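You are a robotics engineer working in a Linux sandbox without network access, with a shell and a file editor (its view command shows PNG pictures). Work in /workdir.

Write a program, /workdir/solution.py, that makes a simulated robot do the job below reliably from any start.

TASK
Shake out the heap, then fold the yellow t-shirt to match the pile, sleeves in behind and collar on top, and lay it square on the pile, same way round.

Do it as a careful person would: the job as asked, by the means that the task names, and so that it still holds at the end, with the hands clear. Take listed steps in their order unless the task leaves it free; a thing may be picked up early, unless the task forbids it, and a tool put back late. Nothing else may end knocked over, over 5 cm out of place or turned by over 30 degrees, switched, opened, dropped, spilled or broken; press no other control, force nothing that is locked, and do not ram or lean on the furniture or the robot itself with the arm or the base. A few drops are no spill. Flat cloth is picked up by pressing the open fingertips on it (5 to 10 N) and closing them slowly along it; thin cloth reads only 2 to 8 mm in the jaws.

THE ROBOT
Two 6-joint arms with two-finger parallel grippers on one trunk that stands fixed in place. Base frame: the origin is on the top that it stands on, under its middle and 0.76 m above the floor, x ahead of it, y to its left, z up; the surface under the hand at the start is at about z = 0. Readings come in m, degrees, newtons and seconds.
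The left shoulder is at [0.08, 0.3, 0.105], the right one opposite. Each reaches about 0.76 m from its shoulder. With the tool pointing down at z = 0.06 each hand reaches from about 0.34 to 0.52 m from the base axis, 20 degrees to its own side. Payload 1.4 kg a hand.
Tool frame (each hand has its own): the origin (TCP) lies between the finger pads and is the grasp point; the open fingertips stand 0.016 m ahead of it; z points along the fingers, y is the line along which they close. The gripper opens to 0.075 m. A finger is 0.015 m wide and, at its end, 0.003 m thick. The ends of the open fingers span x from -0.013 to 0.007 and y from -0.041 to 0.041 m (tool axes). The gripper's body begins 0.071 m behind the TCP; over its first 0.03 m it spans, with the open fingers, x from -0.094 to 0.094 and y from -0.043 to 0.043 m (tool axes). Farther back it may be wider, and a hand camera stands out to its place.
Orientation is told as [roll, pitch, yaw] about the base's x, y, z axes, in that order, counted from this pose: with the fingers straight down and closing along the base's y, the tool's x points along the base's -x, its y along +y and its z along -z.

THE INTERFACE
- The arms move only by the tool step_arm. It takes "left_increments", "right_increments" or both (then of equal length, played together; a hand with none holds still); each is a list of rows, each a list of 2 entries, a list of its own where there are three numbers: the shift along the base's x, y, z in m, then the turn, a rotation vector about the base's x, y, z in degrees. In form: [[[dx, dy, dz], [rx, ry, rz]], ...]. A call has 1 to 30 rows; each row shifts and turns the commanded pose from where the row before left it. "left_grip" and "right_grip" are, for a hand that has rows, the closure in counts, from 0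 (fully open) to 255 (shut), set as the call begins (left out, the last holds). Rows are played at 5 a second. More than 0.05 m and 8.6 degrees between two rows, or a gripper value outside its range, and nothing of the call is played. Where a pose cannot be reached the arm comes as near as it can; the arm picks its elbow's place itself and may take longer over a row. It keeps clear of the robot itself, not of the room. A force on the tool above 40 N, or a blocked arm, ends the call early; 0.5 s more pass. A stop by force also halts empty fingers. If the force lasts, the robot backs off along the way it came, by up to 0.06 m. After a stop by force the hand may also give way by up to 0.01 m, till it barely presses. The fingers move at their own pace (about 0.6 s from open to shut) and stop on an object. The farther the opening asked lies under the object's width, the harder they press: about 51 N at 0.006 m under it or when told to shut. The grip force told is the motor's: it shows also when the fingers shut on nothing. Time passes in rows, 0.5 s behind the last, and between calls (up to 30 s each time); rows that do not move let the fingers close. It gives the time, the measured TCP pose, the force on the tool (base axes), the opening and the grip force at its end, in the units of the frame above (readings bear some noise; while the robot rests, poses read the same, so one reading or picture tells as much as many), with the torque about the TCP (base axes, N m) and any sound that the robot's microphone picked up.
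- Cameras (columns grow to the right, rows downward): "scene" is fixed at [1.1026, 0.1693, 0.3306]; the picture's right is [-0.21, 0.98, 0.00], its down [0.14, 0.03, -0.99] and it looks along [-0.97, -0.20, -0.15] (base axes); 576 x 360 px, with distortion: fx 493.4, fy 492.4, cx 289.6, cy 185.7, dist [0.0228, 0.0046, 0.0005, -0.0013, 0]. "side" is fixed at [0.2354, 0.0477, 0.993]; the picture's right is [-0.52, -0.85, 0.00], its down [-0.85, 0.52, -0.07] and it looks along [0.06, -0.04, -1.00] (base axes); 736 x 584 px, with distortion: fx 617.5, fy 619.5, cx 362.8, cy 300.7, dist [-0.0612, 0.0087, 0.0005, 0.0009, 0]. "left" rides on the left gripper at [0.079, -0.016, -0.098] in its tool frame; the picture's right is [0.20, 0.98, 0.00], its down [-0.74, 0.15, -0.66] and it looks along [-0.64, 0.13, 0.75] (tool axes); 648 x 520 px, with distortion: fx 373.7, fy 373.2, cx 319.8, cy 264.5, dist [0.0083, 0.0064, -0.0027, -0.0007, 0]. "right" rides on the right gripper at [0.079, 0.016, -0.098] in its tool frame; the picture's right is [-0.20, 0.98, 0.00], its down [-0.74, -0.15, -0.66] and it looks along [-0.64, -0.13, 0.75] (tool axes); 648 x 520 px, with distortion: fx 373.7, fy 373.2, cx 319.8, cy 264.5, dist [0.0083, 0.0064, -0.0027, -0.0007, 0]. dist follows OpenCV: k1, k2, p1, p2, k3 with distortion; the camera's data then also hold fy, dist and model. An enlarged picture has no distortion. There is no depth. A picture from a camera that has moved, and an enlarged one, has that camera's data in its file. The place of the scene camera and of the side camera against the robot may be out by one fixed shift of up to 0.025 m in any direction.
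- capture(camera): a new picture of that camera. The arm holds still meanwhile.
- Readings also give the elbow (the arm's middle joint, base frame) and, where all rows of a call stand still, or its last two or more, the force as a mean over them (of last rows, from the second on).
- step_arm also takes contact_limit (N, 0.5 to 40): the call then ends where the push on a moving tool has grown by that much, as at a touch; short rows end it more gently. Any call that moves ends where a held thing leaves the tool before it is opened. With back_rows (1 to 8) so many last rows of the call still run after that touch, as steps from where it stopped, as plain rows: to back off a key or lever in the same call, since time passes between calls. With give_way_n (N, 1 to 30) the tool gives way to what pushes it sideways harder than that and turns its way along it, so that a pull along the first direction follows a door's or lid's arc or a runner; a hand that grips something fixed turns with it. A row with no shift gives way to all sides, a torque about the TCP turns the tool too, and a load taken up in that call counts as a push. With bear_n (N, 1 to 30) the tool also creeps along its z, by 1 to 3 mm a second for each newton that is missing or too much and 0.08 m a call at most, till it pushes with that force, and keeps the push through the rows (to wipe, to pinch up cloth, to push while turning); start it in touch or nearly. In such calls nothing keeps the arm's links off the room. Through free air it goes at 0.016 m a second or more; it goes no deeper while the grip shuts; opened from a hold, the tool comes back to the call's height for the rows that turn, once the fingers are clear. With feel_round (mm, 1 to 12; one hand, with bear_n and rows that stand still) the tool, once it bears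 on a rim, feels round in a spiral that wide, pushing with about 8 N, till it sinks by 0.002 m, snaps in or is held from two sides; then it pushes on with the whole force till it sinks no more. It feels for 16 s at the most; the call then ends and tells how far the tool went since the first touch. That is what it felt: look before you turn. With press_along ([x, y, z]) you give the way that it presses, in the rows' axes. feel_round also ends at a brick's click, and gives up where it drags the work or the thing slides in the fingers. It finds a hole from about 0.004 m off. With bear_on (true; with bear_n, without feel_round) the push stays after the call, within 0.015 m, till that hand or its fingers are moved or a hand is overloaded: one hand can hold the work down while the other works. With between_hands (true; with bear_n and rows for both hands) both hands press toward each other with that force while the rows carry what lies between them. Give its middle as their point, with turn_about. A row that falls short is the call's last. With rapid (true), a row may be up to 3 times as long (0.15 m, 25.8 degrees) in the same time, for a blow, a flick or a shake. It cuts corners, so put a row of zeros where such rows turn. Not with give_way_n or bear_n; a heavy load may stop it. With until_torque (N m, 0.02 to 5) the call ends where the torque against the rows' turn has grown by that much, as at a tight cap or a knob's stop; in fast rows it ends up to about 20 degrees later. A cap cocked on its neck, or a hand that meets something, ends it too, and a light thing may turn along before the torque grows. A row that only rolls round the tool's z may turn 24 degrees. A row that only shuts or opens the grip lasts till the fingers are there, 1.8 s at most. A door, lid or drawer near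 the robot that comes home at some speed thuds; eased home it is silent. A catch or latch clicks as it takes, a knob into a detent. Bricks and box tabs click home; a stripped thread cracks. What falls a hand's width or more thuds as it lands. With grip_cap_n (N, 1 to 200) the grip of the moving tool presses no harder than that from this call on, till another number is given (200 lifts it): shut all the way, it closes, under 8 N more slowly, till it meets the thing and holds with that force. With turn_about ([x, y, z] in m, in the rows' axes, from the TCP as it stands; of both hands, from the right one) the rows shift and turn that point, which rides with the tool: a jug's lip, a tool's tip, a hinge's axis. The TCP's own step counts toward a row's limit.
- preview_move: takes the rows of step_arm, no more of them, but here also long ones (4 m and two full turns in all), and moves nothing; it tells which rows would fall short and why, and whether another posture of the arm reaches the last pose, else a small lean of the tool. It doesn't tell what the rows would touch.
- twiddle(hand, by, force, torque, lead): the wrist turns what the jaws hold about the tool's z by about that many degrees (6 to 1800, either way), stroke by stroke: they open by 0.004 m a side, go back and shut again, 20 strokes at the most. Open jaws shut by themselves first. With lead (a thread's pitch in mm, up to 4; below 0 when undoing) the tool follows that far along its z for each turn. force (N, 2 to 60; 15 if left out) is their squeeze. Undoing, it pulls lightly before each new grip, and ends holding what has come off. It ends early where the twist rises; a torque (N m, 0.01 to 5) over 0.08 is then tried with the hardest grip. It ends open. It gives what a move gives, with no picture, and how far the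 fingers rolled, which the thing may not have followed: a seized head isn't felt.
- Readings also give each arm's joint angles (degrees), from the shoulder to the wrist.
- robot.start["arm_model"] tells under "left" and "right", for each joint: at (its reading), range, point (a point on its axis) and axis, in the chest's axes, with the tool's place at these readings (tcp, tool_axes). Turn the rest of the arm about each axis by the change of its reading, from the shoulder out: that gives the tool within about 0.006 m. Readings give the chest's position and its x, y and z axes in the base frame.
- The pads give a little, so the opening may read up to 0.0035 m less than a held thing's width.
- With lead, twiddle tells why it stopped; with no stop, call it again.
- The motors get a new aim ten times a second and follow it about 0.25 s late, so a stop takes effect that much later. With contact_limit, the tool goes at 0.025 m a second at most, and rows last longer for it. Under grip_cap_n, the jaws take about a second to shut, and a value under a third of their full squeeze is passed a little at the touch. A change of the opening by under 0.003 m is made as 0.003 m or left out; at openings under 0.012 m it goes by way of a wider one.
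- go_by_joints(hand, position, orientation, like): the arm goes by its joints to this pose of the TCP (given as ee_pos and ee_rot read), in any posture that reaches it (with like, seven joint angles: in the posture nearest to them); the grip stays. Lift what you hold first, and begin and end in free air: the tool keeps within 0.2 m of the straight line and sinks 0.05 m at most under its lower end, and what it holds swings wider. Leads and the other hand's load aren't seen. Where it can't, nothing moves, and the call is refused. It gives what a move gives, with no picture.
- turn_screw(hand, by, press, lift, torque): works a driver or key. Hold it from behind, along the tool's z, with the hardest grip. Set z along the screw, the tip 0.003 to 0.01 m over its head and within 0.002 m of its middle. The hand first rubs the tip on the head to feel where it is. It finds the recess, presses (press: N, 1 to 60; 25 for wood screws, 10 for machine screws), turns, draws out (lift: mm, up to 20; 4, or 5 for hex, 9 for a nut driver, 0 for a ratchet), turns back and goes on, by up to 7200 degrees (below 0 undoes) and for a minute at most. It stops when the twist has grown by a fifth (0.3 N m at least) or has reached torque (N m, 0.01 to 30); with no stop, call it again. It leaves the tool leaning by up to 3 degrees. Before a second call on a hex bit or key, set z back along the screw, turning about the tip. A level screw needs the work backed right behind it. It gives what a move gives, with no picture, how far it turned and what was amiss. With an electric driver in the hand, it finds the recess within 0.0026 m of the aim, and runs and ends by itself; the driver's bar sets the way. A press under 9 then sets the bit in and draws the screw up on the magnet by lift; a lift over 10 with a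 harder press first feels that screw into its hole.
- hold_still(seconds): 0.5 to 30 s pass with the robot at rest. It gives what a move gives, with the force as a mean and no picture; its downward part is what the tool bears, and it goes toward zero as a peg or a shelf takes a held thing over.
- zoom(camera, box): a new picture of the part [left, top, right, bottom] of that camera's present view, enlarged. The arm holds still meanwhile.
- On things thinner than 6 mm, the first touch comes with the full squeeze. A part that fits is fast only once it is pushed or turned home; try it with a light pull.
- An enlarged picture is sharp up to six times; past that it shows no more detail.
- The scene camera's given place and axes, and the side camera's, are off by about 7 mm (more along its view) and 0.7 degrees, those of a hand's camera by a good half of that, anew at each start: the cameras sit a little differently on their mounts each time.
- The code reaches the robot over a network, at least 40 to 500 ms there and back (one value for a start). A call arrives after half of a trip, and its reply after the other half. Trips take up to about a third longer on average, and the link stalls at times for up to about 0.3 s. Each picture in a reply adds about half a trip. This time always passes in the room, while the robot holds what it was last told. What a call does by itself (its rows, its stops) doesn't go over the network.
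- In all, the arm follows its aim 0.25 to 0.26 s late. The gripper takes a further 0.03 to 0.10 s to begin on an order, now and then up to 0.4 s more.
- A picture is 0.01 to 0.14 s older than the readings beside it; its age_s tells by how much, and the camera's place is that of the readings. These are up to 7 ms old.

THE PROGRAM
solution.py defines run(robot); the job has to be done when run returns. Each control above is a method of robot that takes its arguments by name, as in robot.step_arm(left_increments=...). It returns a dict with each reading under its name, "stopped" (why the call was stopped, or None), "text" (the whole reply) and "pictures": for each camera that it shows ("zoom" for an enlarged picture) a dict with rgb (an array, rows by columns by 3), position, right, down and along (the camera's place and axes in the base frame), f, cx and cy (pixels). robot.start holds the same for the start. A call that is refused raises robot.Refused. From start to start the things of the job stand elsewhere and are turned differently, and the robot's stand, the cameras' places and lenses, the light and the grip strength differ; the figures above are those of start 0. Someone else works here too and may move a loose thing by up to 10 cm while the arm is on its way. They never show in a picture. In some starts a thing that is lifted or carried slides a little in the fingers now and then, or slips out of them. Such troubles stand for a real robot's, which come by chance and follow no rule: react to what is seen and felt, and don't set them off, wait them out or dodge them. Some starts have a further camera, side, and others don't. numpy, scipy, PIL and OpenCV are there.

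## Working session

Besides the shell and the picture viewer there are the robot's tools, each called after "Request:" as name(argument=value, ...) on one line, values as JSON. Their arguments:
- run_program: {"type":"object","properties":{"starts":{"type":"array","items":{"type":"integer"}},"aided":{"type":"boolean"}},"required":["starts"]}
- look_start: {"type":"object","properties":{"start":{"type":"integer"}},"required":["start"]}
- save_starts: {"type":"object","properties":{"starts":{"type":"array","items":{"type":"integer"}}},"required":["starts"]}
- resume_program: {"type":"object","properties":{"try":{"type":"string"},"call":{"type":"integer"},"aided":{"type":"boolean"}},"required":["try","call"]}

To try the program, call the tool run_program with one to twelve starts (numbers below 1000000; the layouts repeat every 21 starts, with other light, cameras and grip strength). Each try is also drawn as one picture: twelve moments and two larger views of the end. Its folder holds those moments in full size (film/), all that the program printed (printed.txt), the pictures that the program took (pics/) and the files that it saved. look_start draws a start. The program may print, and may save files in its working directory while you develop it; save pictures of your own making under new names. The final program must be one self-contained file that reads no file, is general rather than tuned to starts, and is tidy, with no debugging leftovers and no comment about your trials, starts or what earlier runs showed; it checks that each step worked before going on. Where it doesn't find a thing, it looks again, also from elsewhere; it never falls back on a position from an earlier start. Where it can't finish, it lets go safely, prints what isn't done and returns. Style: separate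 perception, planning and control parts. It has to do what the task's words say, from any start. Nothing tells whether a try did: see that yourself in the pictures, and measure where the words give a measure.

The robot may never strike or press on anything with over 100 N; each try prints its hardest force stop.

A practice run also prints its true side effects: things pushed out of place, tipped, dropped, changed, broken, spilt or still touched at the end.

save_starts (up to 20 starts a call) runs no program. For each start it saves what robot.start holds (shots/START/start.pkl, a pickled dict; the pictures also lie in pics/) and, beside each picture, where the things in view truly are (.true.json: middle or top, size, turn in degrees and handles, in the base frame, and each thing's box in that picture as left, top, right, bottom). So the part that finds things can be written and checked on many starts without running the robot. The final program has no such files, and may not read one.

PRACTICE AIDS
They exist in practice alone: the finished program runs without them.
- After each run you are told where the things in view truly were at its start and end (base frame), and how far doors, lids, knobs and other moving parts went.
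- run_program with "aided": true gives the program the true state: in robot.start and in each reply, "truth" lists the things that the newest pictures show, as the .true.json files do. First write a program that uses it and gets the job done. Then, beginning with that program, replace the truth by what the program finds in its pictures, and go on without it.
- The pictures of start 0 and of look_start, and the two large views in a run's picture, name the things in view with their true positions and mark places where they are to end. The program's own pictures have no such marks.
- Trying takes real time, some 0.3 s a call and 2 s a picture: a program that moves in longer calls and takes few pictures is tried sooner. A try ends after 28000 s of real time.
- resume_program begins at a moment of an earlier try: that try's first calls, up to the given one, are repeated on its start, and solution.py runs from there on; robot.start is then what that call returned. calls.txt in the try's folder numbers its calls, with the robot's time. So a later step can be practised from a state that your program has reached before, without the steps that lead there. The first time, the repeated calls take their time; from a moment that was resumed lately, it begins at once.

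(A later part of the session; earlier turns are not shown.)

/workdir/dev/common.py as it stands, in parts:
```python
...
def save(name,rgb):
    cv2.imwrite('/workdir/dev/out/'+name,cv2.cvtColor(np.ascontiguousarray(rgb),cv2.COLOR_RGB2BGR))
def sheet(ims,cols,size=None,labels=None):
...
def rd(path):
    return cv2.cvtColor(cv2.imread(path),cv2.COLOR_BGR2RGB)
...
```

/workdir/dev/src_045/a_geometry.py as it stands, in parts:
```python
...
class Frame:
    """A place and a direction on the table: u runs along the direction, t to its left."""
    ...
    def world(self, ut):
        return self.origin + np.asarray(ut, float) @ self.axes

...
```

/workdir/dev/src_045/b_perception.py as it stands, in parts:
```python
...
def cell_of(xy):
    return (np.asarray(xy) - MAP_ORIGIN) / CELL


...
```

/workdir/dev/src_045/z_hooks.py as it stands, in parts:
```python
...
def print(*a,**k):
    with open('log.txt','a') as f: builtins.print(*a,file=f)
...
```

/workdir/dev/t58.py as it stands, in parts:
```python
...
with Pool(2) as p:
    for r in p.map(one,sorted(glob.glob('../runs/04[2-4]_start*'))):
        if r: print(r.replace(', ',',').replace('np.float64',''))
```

Request:
run_program(starts=[210,211,212,213,214,215,216,217,218,219,220,221])

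```text
start 210: the program ran to its end; ended at 186 s after 87 calls; force stops 0; side effects: none; picture: runs/045_start210/film.png
truly, at the start (base frame, m): yellow t-shirt middle [0.313, 0.003, 0.033], its own corners (two of the hem, then the upper outer ends) [[0.352, 0.069, 0.002], [0.328, 0.021, 0.001], [0.21, 0.028, 0.001], [0.405, 0.008, 0.001]], the middle of its top edge [0.245, -0.041, 0.003], 19% lying open; folded blue t-shirt middle [0.313, -0.337, 0.031], turned 136.0 degrees; folded green t-shirt middle [0.307, -0.33, 0.01], turned 133.0 degrees; glass middle [0.074, -0.478, 0.045], turned 34.0 degrees; water carafe middle [0.154, -0.593, 0.105], turned 45.0 degrees; fruit bowl middle [0.317, -0.677, 0.036], turned 45.0 degrees
truly, at the end (base frame, m): yellow t-shirt middle [0.32, -0.324, 0.06], its own corners (two of the hem, then the upper outer ends) [[0.263, -0.377, 0.043], [0.231, -0.333, 0.046], [0.329, -0.367, 0.062], [0.369, -0.371, 0.045]], the middle of its top edge [0.243, -0.41, 0.044], 24% lying open; folded blue t-shirt middle [0.313, -0.337, 0.031], turned 136.0 degrees; folded green t-shirt middle [0.307, -0.33, 0.01], turned 133.0 degrees; water carafe middle [0.154, -0.593, 0.105], turned 45.0 degrees; glass middle [0.074, -0.478, 0.045], turned 34.0 degrees

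start 211: the program ran to its end; ended at 441 s after 211 calls; force stops 0; side effects: none; picture: runs/045_start211/film.png
truly, at the start (base frame, m): yellow t-shirt middle [0.291, -0.066, 0.033], its own corners (two of the hem, then the upper outer ends) [[0.31, 0.008, 0.002], [0.3, -0.045, 0.001], [0.185, -0.07, 0.001], [0.378, -0.036, 0.001]], the middle of its top edge [0.237, -0.127, 0.003], 19% lying open; folded blue t-shirt middle [0.344, -0.373, 0.031], turned 142.0 degrees; folded green t-shirt middle [0.339, -0.371, 0.01], turned 139.0 degrees; glass middle [0.082, -0.536, 0.045], turned 69.0 degrees; water carafe middle [0.154, -0.663, 0.105], turned 45.0 degrees
truly, at the end (base frame, m): yellow t-shirt middle [0.364, -0.376, 0.061], its own corners (two of the hem, then the upper outer ends) [[0.282, -0.392, 0.043], [0.291, -0.412, 0.053], [0.397, -0.404, 0.074], [0.313, -0.426, 0.043]], the middle of its top edge [0.288, -0.447, 0.051], 24% lying open; folded blue t-shirt middle [0.346, -0.374, 0.031], turned 139.0 degrees; folded green t-shirt middle [0.34, -0.372, 0.01], turned 136.0 degrees

start 212: the program ran to its end; ended at 395 s after 194 calls; force stops 0; side effects: none; picture: runs/045_start212/film.png
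truly, at the start (base frame, m): yellow t-shirt middle [0.205, 0.066, 0.033], its own corners (two of the hem, then the upper outer ends) [[0.131, 0.049, 0.002], [0.182, 0.064, 0.001], [0.257, -0.027, 0.001], [0.139, 0.129, 0.001]], the middle of its top edge [0.284, 0.045, 0.003], 19% lying open; folded blue t-shirt middle [0.339, 0.272, 0.031], turned -100.0 degrees; folded green t-shirt middle [0.336, 0.259, 0.01], turned -102.0 degrees; glass middle [0.635, 0.228, 0.045], turned -174.0 degrees; water carafe middle [0.66, 0.378, 0.105], turned 180.0 degrees; orange middle [0.57, 0.563, 0.038], turned -177.0 degrees; fruit bowl middle [0.605, 0.553, 0.036], turned -180.0 degrees; apple middle [0.642, 0.554, 0.037], turned -179.0 degrees
truly, at the end (base frame, m): yellow t-shirt middle [0.371, -0.018, 0.008], its own corners (two of the hem, then the upper outer ends) [[0.529, 0.024, 0.001], [0.325, -0.167, 0.001], [0.239, -0.141, 0.011], [0.541, 0.107, 0.001]], the middle of its top edge [0.453, -0.089, 0.007], 51% lying open; folded blue t-shirt middle [0.327, 0.283, 0.031], turned -100.0 degrees; folded green t-shirt middle [0.336, 0.26, 0.01], turned -102.0 degrees; water carafe middle [0.66, 0.378, 0.105], turned 180.0 degrees; glass middle [0.635, 0.228, 0.045], turned -174.0 degrees

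start 213: the program ran to its end; ended at 401 s after 192 calls; force stops 0; side effects: none; picture: runs/045_start213/film.png
truly, at the start (base frame, m): yellow t-shirt middle [0.361, -0.055, 0.033], its own corners (two of the hem, then the upper outer ends) [[0.395, 0.014, 0.002], [0.374, -0.035, 0.001], [0.257, -0.037, 0.001], [0.452, -0.043, 0.001]], the middle of its top edge [0.296, -0.103, 0.003], 19% lying open; folded blue t-shirt middle [0.418, -0.363, 0.031], turned 121.0 degrees; folded green t-shirt middle [0.414, -0.354, 0.01], turned 119.0 degrees; glass middle [0.146, -0.525, 0.045], turned 47.0 degrees
truly, at the end (base frame, m): yellow t-shirt middle [0.345, -0.06, 0.01], its own corners (two of the hem, then the upper outer ends) [[0.443, -0.006, 0.008], [0.34, -0.193, 0.002], [0.245, -0.178, 0.001], [0.478, 0.026, 0.003]], the middle of its top edge [0.434, -0.138, 0.002], 47% lying open; folded blue t-shirt middle [0.419, -0.362, 0.031], turned 119.0 degrees; folded green t-shirt middle [0.416, -0.353, 0.01], turned 117.0 degrees; glass middle [0.146, -0.525, 0.045], turned 47.0 degrees

start 214: the program ran to its end; ended at 287 s after 137 calls; force stops 0; side effects: none; picture: runs/045_start214/film.png
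truly, at the start (base frame, m): yellow t-shirt middle [0.204, 0.036, 0.033], its own corners (two of the hem, then the upper outer ends) [[0.127, 0.039, 0.002], [0.181, 0.04, 0.001], [0.229, -0.067, 0.001], [0.157, 0.115, 0.001]], the middle of its top edge [0.274, -0.005, 0.003], 19% lying open; folded blue t-shirt middle [0.324, 0.264, 0.031], turned -67.0 degrees; folded green t-shirt middle [0.326, 0.256, 0.01], turned -70.0 degrees; glass middle [0.616, 0.263, 0.045], turned -170.0 degrees; water carafe middle [0.66, 0.378, 0.105], turned 180.0 degrees; orange middle [0.57, 0.563, 0.038], turned -177.0 degrees; fruit bowl middle [0.605, 0.553, 0.036], turned -180.0 degrees; apple middle [0.642, 0.554, 0.037], turned -179.0 degrees
truly, at the end (base frame, m): yellow t-shirt middle [0.327, 0.29, 0.056], its own corners (two of the hem, then the upper outer ends) [[0.401, 0.299, 0.044], [0.412, 0.281, 0.049], [0.351, 0.341, 0.065], [0.356, 0.309, 0.043]], the middle of its top edge [0.439, 0.312, 0.046], 27% lying open; folded blue t-shirt middle [0.337, 0.276, 0.031], turned -75.0 degrees; folded green t-shirt middle [0.331, 0.262, 0.01], turned -73.0 degrees; glass middle [0.616, 0.263, 0.045], turned -170.0 degrees; water carafe middle [0.66, 0.378, 0.105], turned 180.0 degrees

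start 215: the program ran to its end; ended at 165 s after 74 calls; force stops 0; side effects: none; picture: runs/045_start215/film.png
truly, at the start (base frame, m): yellow t-shirt middle [0.229, 0.043, 0.033], its own corners (two of the hem, then the upper outer ends) [[0.153, 0.037, 0.002], [0.206, 0.045, 0.001], [0.267, -0.055, 0.001], [0.172, 0.115, 0.001]], the middle of its top edge [0.304, 0.012, 0.003], 18% lying open; folded blue t-shirt middle [0.299, 0.301, 0.031], turned -70.0 degrees; folded green t-shirt middle [0.301, 0.296, 0.01], turned -73.0 degrees; water carafe middle [0.66, 0.378, 0.105], turned 180.0 degrees; glass middle [0.657, 0.221, 0.045], turned -178.0 degrees; orange middle [0.57, 0.563, 0.038], turned -177.0 degrees; fruit bowl middle [0.605, 0.553, 0.036], turned -180.0 degrees; apple middle [0.642, 0.554, 0.037], turned -179.0 degrees
truly, at the end (base frame, m): yellow t-shirt middle [0.296, 0.294, 0.057], its own corners (two of the hem, then the upper outer ends) [[0.385, 0.308, 0.043], [0.375, 0.294, 0.058], [0.309, 0.354, 0.054], [0.345, 0.276, 0.042]], the middle of its top edge [0.393, 0.333, 0.044], 25% lying open; folded blue t-shirt middle [0.299, 0.301, 0.031], turned -70.0 degrees; folded green t-shirt middle [0.301, 0.296, 0.01], turned -73.0 degrees; water carafe middle [0.66, 0.378, 0.105], turned 180.0 degrees; glass middle [0.657, 0.221, 0.045], turned -178.0 degrees

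start 216: the program ran to its end; ended at 404 s after 188 calls; force stops 0; side effects: none; picture: runs/045_start216/film.png
truly, at the start (base frame, m): yellow t-shirt middle [0.198, 0.059, 0.033], its own corners (two of the hem, then the upper outer ends) [[0.131, 0.022, 0.002], [0.176, 0.05, 0.001], [0.273, -0.016, 0.001], [0.117, 0.102, 0.001]], the middle of its top edge [0.279, 0.061, 0.003], 19% lying open; folded blue t-shirt middle [0.307, 0.287, 0.031], turned -88.0 degrees; folded green t-shirt middle [0.307, 0.279, 0.01], turned -90.0 degrees; glass middle [0.631, 0.273, 0.045], turned 171.0 degrees; water carafe middle [0.66, 0.378, 0.105], turned 180.0 degrees; orange middle [0.57, 0.563, 0.038], turned -177.0 degrees; fruit bowl middle [0.605, 0.553, 0.036], turned -180.0 degrees; apple middle [0.642, 0.554, 0.037], turned -179.0 degrees
truly, at the end (base frame, m): yellow t-shirt middle [0.303, 0.003, 0.006], its own corners (two of the hem, then the upper outer ends) [[0.506, 0.172, 0.002], [0.525, -0.143, 0.007], [0.245, -0.158, 0.016], [0.212, 0.13, 0.009]], the middle of its top edge [0.262, -0.005, 0.006], 74% lying open; folded blue t-shirt middle [0.307, 0.287, 0.031], turned -89.0 degrees; folded green t-shirt middle [0.306, 0.279, 0.01], turned -91.0 degrees; water carafe middle [0.66, 0.378, 0.105], turned 180.0 degrees; glass middle [0.631, 0.273, 0.045], turned 171.0 degrees

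start 217: the program ran to its end; ended at 208 s after 115 calls; force stops 0; side effects: none; picture: runs/045_start217/film.png
truly, at the start (base frame, m): yellow t-shirt middle [0.203, -0.036, 0.033], its own corners (two of the hem, then the upper outer ends) [[0.256, 0.018, 0.002], [0.221, -0.022, 0.001], [0.109, 0.015, 0.001], [0.292, -0.054, 0.001]], the middle of its top edge [0.125, -0.06, 0.003], 19% lying open; folded blue t-shirt middle [0.342, -0.329, 0.031], turned 128.0 degrees; folded green t-shirt middle [0.333, -0.317, 0.01], turned 125.0 degrees; water carafe middle [0.154, -0.593, 0.105], turned 45.0 degrees; glass middle [0.074, -0.514, 0.045], turned 32.0 degrees; fruit bowl middle [0.317, -0.677, 0.036], turned 45.0 degrees
truly, at the end (base frame, m): yellow t-shirt middle [0.361, -0.294, 0.056], its own corners (two of the hem, then the upper outer ends) [[0.302, -0.379, 0.043], [0.295, -0.344, 0.058], [0.345, -0.381, 0.058], [0.38, -0.319, 0.043]], the middle of its top edge [0.272, -0.353, 0.052], 25% lying open; folded blue t-shirt middle [0.348, -0.307, 0.031], turned 130.0 degrees; folded green t-shirt middle [0.34, -0.299, 0.01], turned 127.0 degrees; water carafe middle [0.154, -0.593, 0.105], turned 45.0 degrees

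start 218: the program ran to its end; ended at 151 s after 72 calls; force stops 0; side effects: none; picture: runs/045_start218/film.png
truly, at the start (base frame, m): yellow t-shirt middle [0.425, 0.108, 0.033], its own corners (two of the hem, then the upper outer ends) [[0.418, 0.184, 0.002], [0.426, 0.131, 0.001], [0.327, 0.068, 0.001], [0.497, 0.165, 0.001]], the middle of its top edge [0.395, 0.032, 0.003], 19% lying open; glass middle [0.66, -0.348, 0.045], turned 90.0 degrees; water carafe middle [0.778, -0.36, 0.105], turned 90.0 degrees; folded blue t-shirt middle [0.713, -0.03, 0.031], turned 169.0 degrees; folded green t-shirt middle [0.701, -0.027, 0.01], turned 166.0 degrees
truly, at the end (base frame, m): yellow t-shirt middle [0.716, -0.024, 0.06], its own corners (two of the hem, then the upper outer ends) [[0.681, -0.076, 0.043], [0.673, -0.104, 0.047], [0.727, -0.05, 0.06], [0.706, -0.029, 0.043]], the middle of its top edge [0.696, -0.136, 0.043], 26% lying open; glass middle [0.66, -0.348, 0.045], turned 90.0 degrees

start 219: the program ran to its end; ended at 410 s after 167 calls; force stops 0; side effects: none; picture: runs/045_start219/film.png
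truly, at the start (base frame, m): yellow t-shirt middle [0.233, 0.053, 0.033], its own corners (two of the hem, then the upper outer ends) [[0.158, 0.07, 0.002], [0.211, 0.061, 0.001], [0.239, -0.053, 0.001], [0.201, 0.138, 0.001]], the middle of its top edge [0.294, 0.0, 0.003], 19% lying open; folded blue t-shirt middle [0.35, 0.301, 0.031], turned -72.0 degrees; folded green t-shirt middle [0.352, 0.296, 0.01], turned -74.0 degrees; glass middle [0.648, 0.258, 0.045], turned -163.0 degrees; water carafe middle [0.66, 0.378, 0.105], turned 180.0 degrees; orange middle [0.57, 0.563, 0.038], turned -177.0 degrees; fruit bowl middle [0.605, 0.553, 0.036], turned -180.0 degrees; apple middle [0.642, 0.554, 0.037], turned -179.0 degrees
truly, at the end (base frame, m): yellow t-shirt middle [0.361, 0.004, 0.007], its own corners (two of the hem, then the upper outer ends) [[0.145, 0.136, 0.01], [0.144, -0.132, 0.016], [0.466, -0.161, 0.001], [0.476, 0.171, 0.006]], the middle of its top edge [0.557, 0.005, 0.002], 84% lying open; folded blue t-shirt middle [0.35, 0.301, 0.031], turned -72.0 degrees; folded green t-shirt middle [0.352, 0.296, 0.01], turned -74.0 degrees; water carafe middle [0.66, 0.378, 0.105], turned 180.0 degrees; glass middle [0.648, 0.258, 0.045], turned -163.0 degrees

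start 220: the program ran to its end; ended at 306 s after 140 calls; force stops 0; side effects: none; picture: runs/045_start220/film.png
truly, at the start (base frame, m): yellow t-shirt middle [0.165, 0.072, 0.033], its own corners (two of the hem, then the upper outer ends) [[0.093, 0.046, 0.002], [0.142, 0.067, 0.001], [0.228, -0.013, 0.001], [0.091, 0.127, 0.001]], the middle of its top edge [0.246, 0.062, 0.003], 19% lying open; folded blue t-shirt middle [0.356, 0.271, 0.031], turned -80.0 degrees; folded green t-shirt middle [0.359, 0.269, 0.01], turned -83.0 degrees; water carafe middle [0.66, 0.378, 0.105], turned 180.0 degrees; glass middle [0.665, 0.228, 0.045], turned 174.0 degrees; orange middle [0.569, 0.566, 0.038], turned -178.0 degrees; fruit bowl middle [0.604, 0.556, 0.036], turned 179.0 degrees; apple middle [0.641, 0.557, 0.037], turned 180.0 degrees
truly, at the end (base frame, m): yellow t-shirt middle [0.364, 0.285, 0.057], its own corners (two of the hem, then the upper outer ends) [[0.46, 0.28, 0.043], [0.422, 0.244, 0.061], [0.401, 0.33, 0.056], [0.43, 0.227, 0.043]], the middle of its top edge [0.472, 0.281, 0.051], 25% lying open; folded blue t-shirt middle [0.368, 0.28, 0.031], turned -85.0 degrees; folded green t-shirt middle [0.362, 0.271, 0.01], turned -84.0 degrees; water carafe middle [0.66, 0.378, 0.105], turned 180.0 degrees; glass middle [0.665, 0.228, 0.045], turned 174.0 degrees

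start 221: the program ran to its end; ended at 178 s after 94 calls; force stops 0; side effects: none; picture: runs/045_start221/film.png
truly, at the start (base frame, m): yellow t-shirt middle [0.292, 0.046, 0.033], its own corners (two of the hem, then the upper outer ends) [[0.321, 0.117, 0.002], [0.303, 0.066, 0.001], [0.186, 0.058, 0.001], [0.382, 0.063, 0.001]], the middle of its top edge [0.229, -0.006, 0.003], 19% lying open; folded blue t-shirt middle [0.325, -0.281, 0.031], turned 149.0 degrees; folded green t-shirt middle [0.322, -0.281, 0.01], turned 146.0 degrees; orange middle [0.349, -0.659, 0.038], turned 48.0 degrees; water carafe middle [0.154, -0.593, 0.105], turned 45.0 degrees; fruit bowl middle [0.317, -0.677, 0.036], turned 45.0 degrees; glass middle [0.058, -0.492, 0.045], turned 71.0 degrees; apple middle [0.291, -0.704, 0.037], turned 46.0 degrees
truly, at the end (base frame, m): yellow t-shirt middle [0.339, -0.268, 0.057], its own corners (two of the hem, then the upper outer ends) [[0.296, -0.318, 0.043], [0.262, -0.308, 0.053], [0.356, -0.305, 0.066], [0.407, -0.321, 0.042]], the middle of its top edge [0.284, -0.366, 0.048], 26% lying open; folded blue t-shirt middle [0.325, -0.28, 0.031], turned 149.0 degrees; folded green t-shirt middle [0.322, -0.281, 0.01], turned 146.0 degrees; water carafe middle [0.154, -0.593, 0.105], turned 45.0 degrees
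```

```bash
cd /workdir/dev; cat > sq2.py <<'E'
import sys,glob,re
for d in sorted(glob.glob(f'../runs/{sys.argv[1]}_start*')):
    o=''
    for l in open(d+'/log.txt'):
        w=l.split()
        if 'PERFORM' in l: o+=' %s@%s'%(w[1],w[-1])
        elif 'worst_of' in l: o+=' w%.2f'%float(w[1])
        elif 'untidiness' in l: o+=' U%.2f'%float(w[1])
        elif 'DONE' in l: o+=' '+w[1]
        elif 'Not done' in l or 'Error' in l: o+=' ['+l.strip()[:30]+']'
    print(d[-3:],o)
E
python3 sq2.py 045; sed -i 's/04\[2-4\]_start/045_start/; s/fs\[0\]),rd(fs\[1\])/fs[k]),rd(fs[k+1])/' t56.py; cat > t56.py <<'E'
from plib2 import *
ims=[];L=[]
for d in sorted(glob.glob(f'../runs/{sys.argv[1]}_start*')):
    fs=sorted(glob.glob(d+'/snap_*_end.png')); log=open(d+'/log.txt').read(); ins=sorted(glob.glob(d+'/insp_*.png'))
    U=re.findall(r'untidiness (\S+)',log); P=re.findall(r'find_package (.*)',log); D=re.findall(r'DONE (\S+)',log)
    for k in range(len(fs)//2):
        a,b=rd(fs[2*k]),rd(fs[2*k+1]); a=cv2.resize(a,(240,240),interpolation=cv2.INTER_AREA); b=cv2.resize(b,(240,240),interpolation=cv2.INTER_AREA)[60:180]
        F=m.Frame(*eval(P[k])[0]); r,c=m.cell_of(F.world(m.FOLDED_MIDDLE)); i=cv2.resize(cv2.getRectSubPix(rd(ins[k]),(170,170),(float(c),float(r)))[::-1,::-1],(240,240))
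        im=np.vstack([a,i,b]).astype(np.float32); ims.append(np.clip(im*225/np.percentile(im,99),0,255).astype(np.uint8)); L.append(d[-3:]+' '+U[k][:4]+' '+D[k])
        print(L[-1],P[k], re.findall(r'INSPECT (.*)',log)[k])
save('m.png',sheet(ims,7,(240,600),L))
E
python3 t56.py 045
```

```text
210  draw@2 ends@30 hem@61 halve@98 wrap@124 w1.55 w1.09 w0.55 U0.76 w0.36 True w0.36
211  draw@2 ends@29 hem@60 sleeves@105 draw@136 ends@166 hem@196 sleeves@227 draw@256 ends@286 hem@318 halve@348 wrap@374 w2.09 w0.82 w0.55 U1.44 False w0.36 [Not done: the t-shirt does not]
212  draw@2 ends@28 hem@55 halve@86 draw@109 draw@137 ends@166 sleeves@197 hem@226 sleeves@257 hem@285 sleeves@313 hem@341 halve@371 [Not done: the t-shirt does not]
213  draw@2 ends@34 hem@63 halve@93 wrap@118 w0.45 U1.43 False w0.64 draw@162 ends@192 draw@219 ends@248 sleeves@281 flank@312 hem@344 halve@376 [Not done: the t-shirt does not]
214  draw@2 ends@29 sleeves@58 draw@86 ends@116 sleeves@146 hem@181 halve@211 wrap@237 w1.55 w0.55 U0.56 w0.55 True w0.55
215  draw@2 ends@32 hem@63 halve@96 wrap@124 w0.55 U0.69 w0.55 True w0.55
216  draw@2 ends@29 hem@56 halve@87 wrap@112 w0.64 U0.67 w1.18 False w1.18 draw@148 ends@176 hem@203 flank@236 sleeves@270 flank@304 hem@336 sleeves@366 [Not done: the t-shirt does not]
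217  draw@2 ends@31 hem@68 halve@99 wrap@144 w0.73 w1.27 w0.82 U1.11 False w1.45 [Not done: the hands cannot get]
218  draw@2 ends@33 hem@62 halve@94 wrap@119 w0.45 U0.58 w0.45 True w0.45
219  draw@2 ends@32 hem@64 halve@99 draw@128 ends@160 sleeves@198 draw@236 ends@268 sleeves@303 flank@336 hem@372 [Not done: the t-shirt does not]
220  draw@2 ends@32 hem@63 halve@98 draw@126 ends@159 hem@191 halve@224 wrap@252 w1.18 w0.55 U0.97 w0.45 True w0.45
221  draw@2 ends@29 sleeves@57 hem@89 halve@116 wrap@138 w1.64 w0.36 U0.54 w0.36 True w0.36
210 0.76 True [([0.24,-0.418],50.7),0.2286,0.1718,0.0058,0.0055,0.0,0.008,0.0915] ['right', 'right'] 0.9641
211 1.44 False [([0.288,-0.462],48.9),0.2289,0.1617,0.0056,0.008,0.0156,0.024,0.1733] ['right', 'right'] 0.9667
213 1.42 False [([0.316,-0.412],33.6),0.2205,0.1842,0.009,0.009,0.0,0.0,0.1715] ['right', 'right'] 0.9049
214 0.56 True [([0.43,0.324],-163.4),0.2328,0.1802,0.0059,0.0035,0.0,0.012,0.0676] ['left', 'left'] 0.9576
215 0.68 True [([0.402,0.331],-158.7),0.2189,0.1808,0.0049,0.0044,0.0,0.0,0.0824] ['side'] 1.0
216 0.67 False [([0.421,0.291],-179.4),0.2113,0.1899,0.0058,0.0054,0.0124,0.01,0.064] ['side'] 1.0
217 1.10 False [([0.273,-0.36],44.0),0.2147,0.183,0.0088,0.0076,0.0068,0.01,0.0602] ['right', 'right'] 0.9452
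218 0.58 True [([0.689,-0.133],78.3),0.2375,0.1858,0.006,0.0045,0.014,-0.006,0.0569] ['side'] 1.0
220 0.97 True [([0.481,0.296],177.8),0.237,0.1815,0.0079,0.0059,0.014,0.008,0.1169] ['left', 'left'] 0.9358
221 0.54 True [([0.279,-0.367],61.0),0.223,0.1766,0.0069,0.0027,0.0,0.006,0.0653] ['side'] 1.0
```

View /workdir/dev/out/m.png

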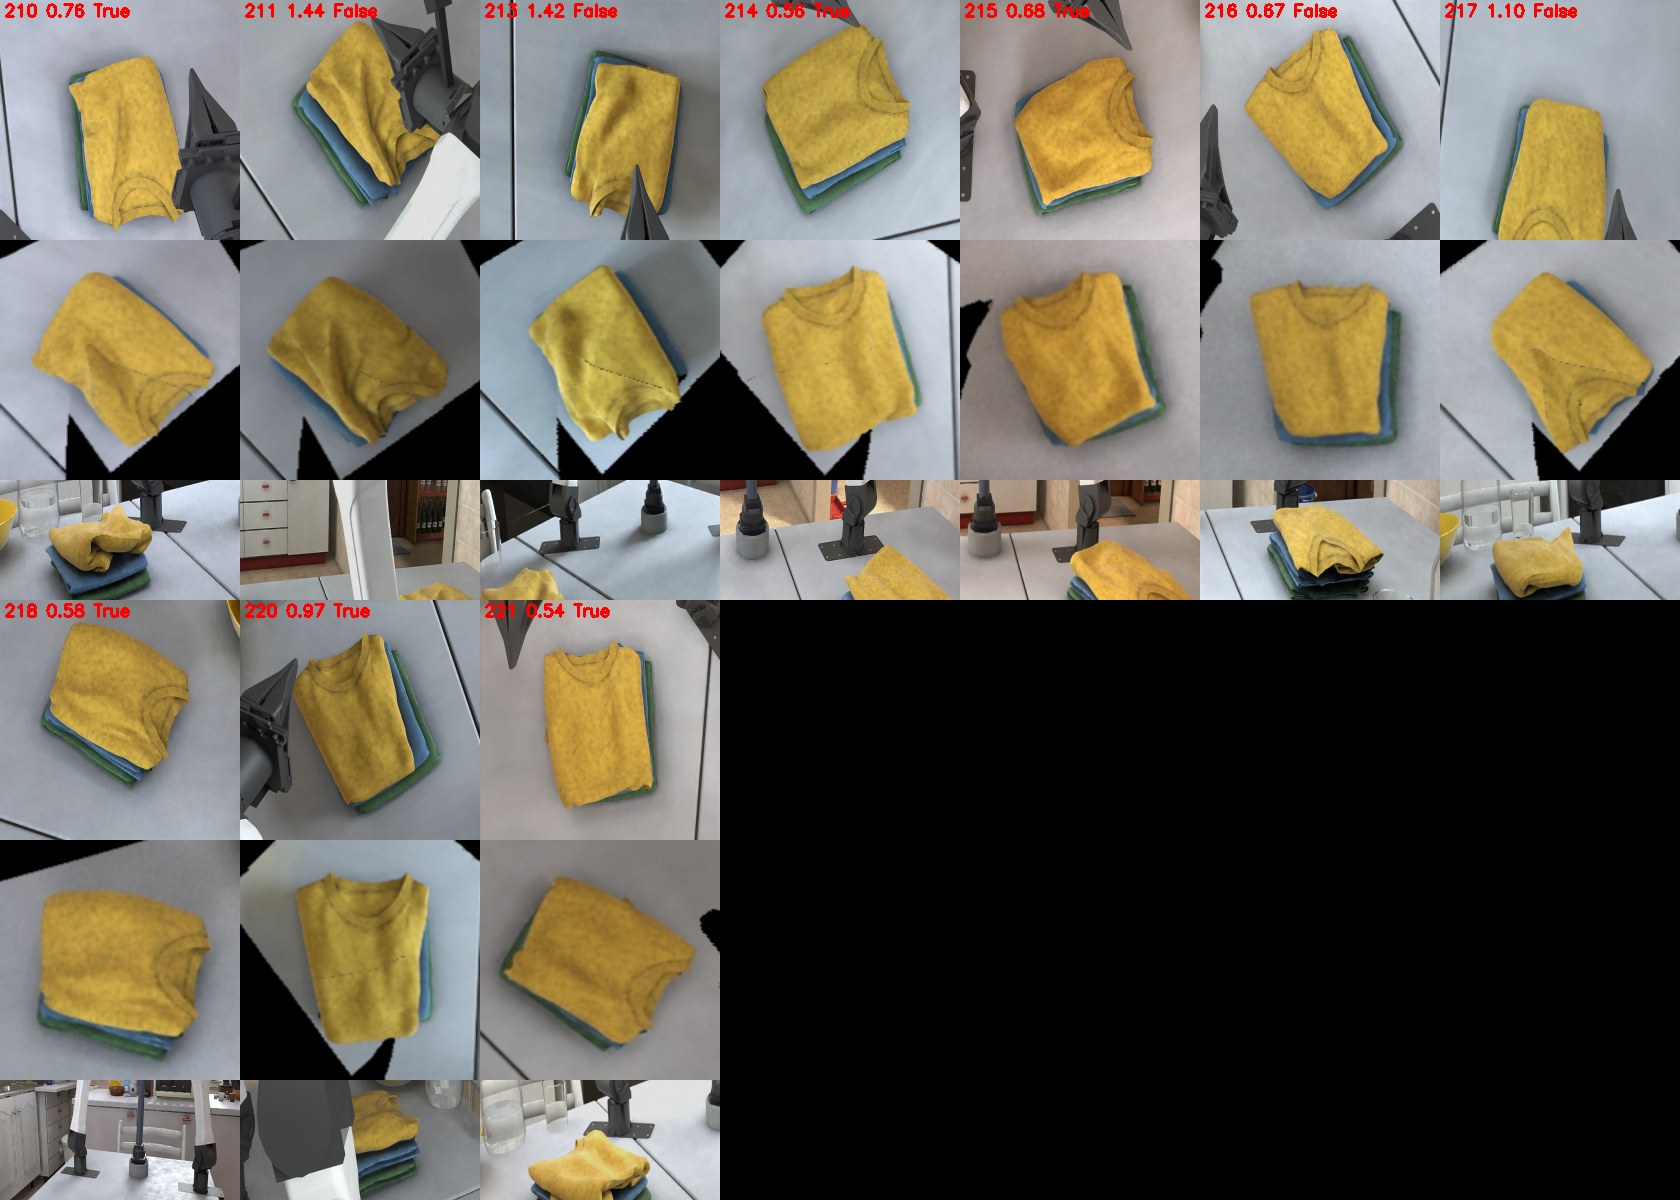

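```bash
cd /workdir/dev; cat story.py | head -30; for s in 210 211 212 213 214 215 216 217 218 219 220 221; do echo $s; grep -h "find_laid\|find_halved" ../runs/045_start$s/log.txt | cut -c5-110; done; python3 story.py 045 212,219,220,213,216,211 150 "" "slice(1,13)"
```

```text
"""story.py RUN STARTS [W] [box] [from]: one row of maps per start, each labelled with the move that led to it"""
import sys,glob,re
from common import *
run=sys.argv[1]; starts=sys.argv[2].split(',') if sys.argv[2]!='all' else sorted([d.split('start')[1] for d in glob.glob(f'../runs/{run}_start*')],key=int)
W=int(sys.argv[3]) if len(sys.argv)>3 else 200; x0,x1,y0,y1=eval(sys.argv[4]) if len(sys.argv)>4 and sys.argv[4] else (0.08,0.68,-0.36,0.28)
sel=eval(sys.argv[5]) if len(sys.argv)>5 else slice(1,None); cols=1600//W; rows=[]
for s in starts:
    d=f'../runs/{run}_start{s}'; lab={}; last=''
    for l in open(d+'/log.txt'):
        m=re.match(r'\s+plan_(\w+) \((\[.*?\]),(None)?',l)
        if m and not m[3]: last=m[1][:5]+re.sub(r"[\[\]']",'',m[2])
        m=re.match(r'\s+MOVE (\S*)',l)
        if m: last=m[1]
        m=re.match(r'\s+LOOK (\d+)',l)
        if m: lab[int(m[1])]=last; last=''
    ims=[]
    for f in sorted(glob.glob(d+'/map_*.png'))[sel]:
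        im=rd(f)[int((x0+0.1)/0.002):int((x1+0.1)/0.002),int((y0+0.7)/0.002):int((y1+0.7)/0.002)][::-1,::-1]; n=int(f[-7:-4])
        im=cv2.resize(im,(W,int(W*im.shape[0]/im.shape[1])),interpolation=cv2.INTER_AREA if W<im.shape[1] else cv2.INTER_CUBIC); cv2.putText(im,f'{s}:{n} {lab.get(n,"")}',(2,12),0,0.45,(255,0,0),1); ims.append(im)
    if not ims: continue
    if len(sys.argv)>6: rows+=ims
    else: rows+=ims+[np.zeros_like(ims[0])]*(-len(ims)%cols)
out=sheet(rows,cols); save('m.png',out); print(out.shape)
210
find_laid [([0.528,-0.05],171.4),0.412,0.1451,0.9971,0.0389]
find_halved [([0.434,-0.103],141.6),0.232,[0.144,0.168],0.0022,0.0785,0.0988]
211
find_laid [([0.211,-0.083],34.5),0.1751,0.0,0.8861,0.1694]
find_laid [([0.357,0.103],-126.8),0.281,0.0693,0.838,0.2255]
find_laid [([0.521,-0.124],162.0),0.417,0.1428,0.9991,0.071]
find_halved [([0.429,-0.152],148.5),0.2389,[0.13,0.17],0.0023,0.0919,0.0834]
212
find_laid [([0.566,-0.048],171.1),0.4352,0.1563,1.0,0.0648]
find_halved [([0.458,-0.109],132.8),0.2245,[0.163,0.155],0.0008,0.0709,0.1679]
find_laid [([0.361,-0.125],-146.4),0.139,0.0,0.9477,0.1283]
find_laid [([0.593,-0.029],174.1),0.438,0.1592,1.0,0.1605]
find_laid [([0.57,-0.05],170.9),0.4389,0.1583,1.0,0.0816]
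213
find_laid [([0.385,-0.004],161.5),0.1416,0.0,0.9233,0.1711]
find_laid [([0.548,-0.086],166.1),0.4292,0.1542,0.9973,0.0671]
find_halved [([0.444,-0.118],143.1),0.2324,[0.153,0.161],0.0022,0.144,0.0762]
find_laid [([0.555,-0.071],167.4),0.4293,0.1567,1.0,0.0428]
214
find_laid [([0.41,-0.141],121.3),0.3687,0.1089,0.7866,0.08]
find_laid [([0.586,-0.038],176.1),0.4118,0.1583,0.999,0.0342]
find_halved [([0.471,-0.082],144.2),0.2271,[0.144,0.16],0.002,0.0736,0.0402]
215
find_laid [([0.572,-0.015],178.2),0.4068,0.1597,1.0,0.064]
find_halved [([0.458,-0.077],139.4),0.2256,[0.159,0.155],0.0026,0.084,0.0515]
216
find_laid [([0.576,0.004],-179.7),0.4346,0.1573,1.0,0.0329]
find_halved [([0.456,-0.091],141.3),0.2204,[0.15,0.158],0.0016,0.0837,0.0359]
217
find_laid [([0.38,0.018],147.7),0.1511,0.0,0.8631,0.1064]
find_laid [([0.516,-0.103],160.8),0.3941,0.1524,0.9909,0.0399]
find_halved [([0.458,-0.093],145.0),0.2362,[0.168,0.144],0.0008,0.0853,0.0418]
218
find_laid [([0.558,-0.053],171.4),0.415,0.1624,1.0,0.0342]
find_halved [([0.458,-0.075],141.7),0.229,[0.154,0.162],0.0027,0.084,0.0452]
219
find_laid [([0.582,-0.006],179.6),0.4413,0.162,1.0,0.0451]
find_halved [([0.451,-0.086],137.2),0.2269,[0.139,0.163],0.0042,0.0781,0.1652]
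220
find_laid [([0.544,-0.092],164.4),0.4308,0.1582,1.0,0.0967]
find_halved [([0.45,-0.109],141.7),0.2283,[0.153,0.149],0.0013,0.0846,0.1669]
find_laid [([0.583,-0.025],177.7),0.403,0.1596,1.0,0.0541]
find_halved [([0.447,-0.11],138.4),0.2257,[0.157,0.153],0.0023,0.083,0.173]
221
find_laid [([0.557,-0.03],162.3),0.433,0.1549,0.9991,0.0509]
find_halved [([0.418,-0.064],141.0),0.2275,[0.15,0.162],0.0046,0.0791,0.0411]
(1540, 1500, 3)
```

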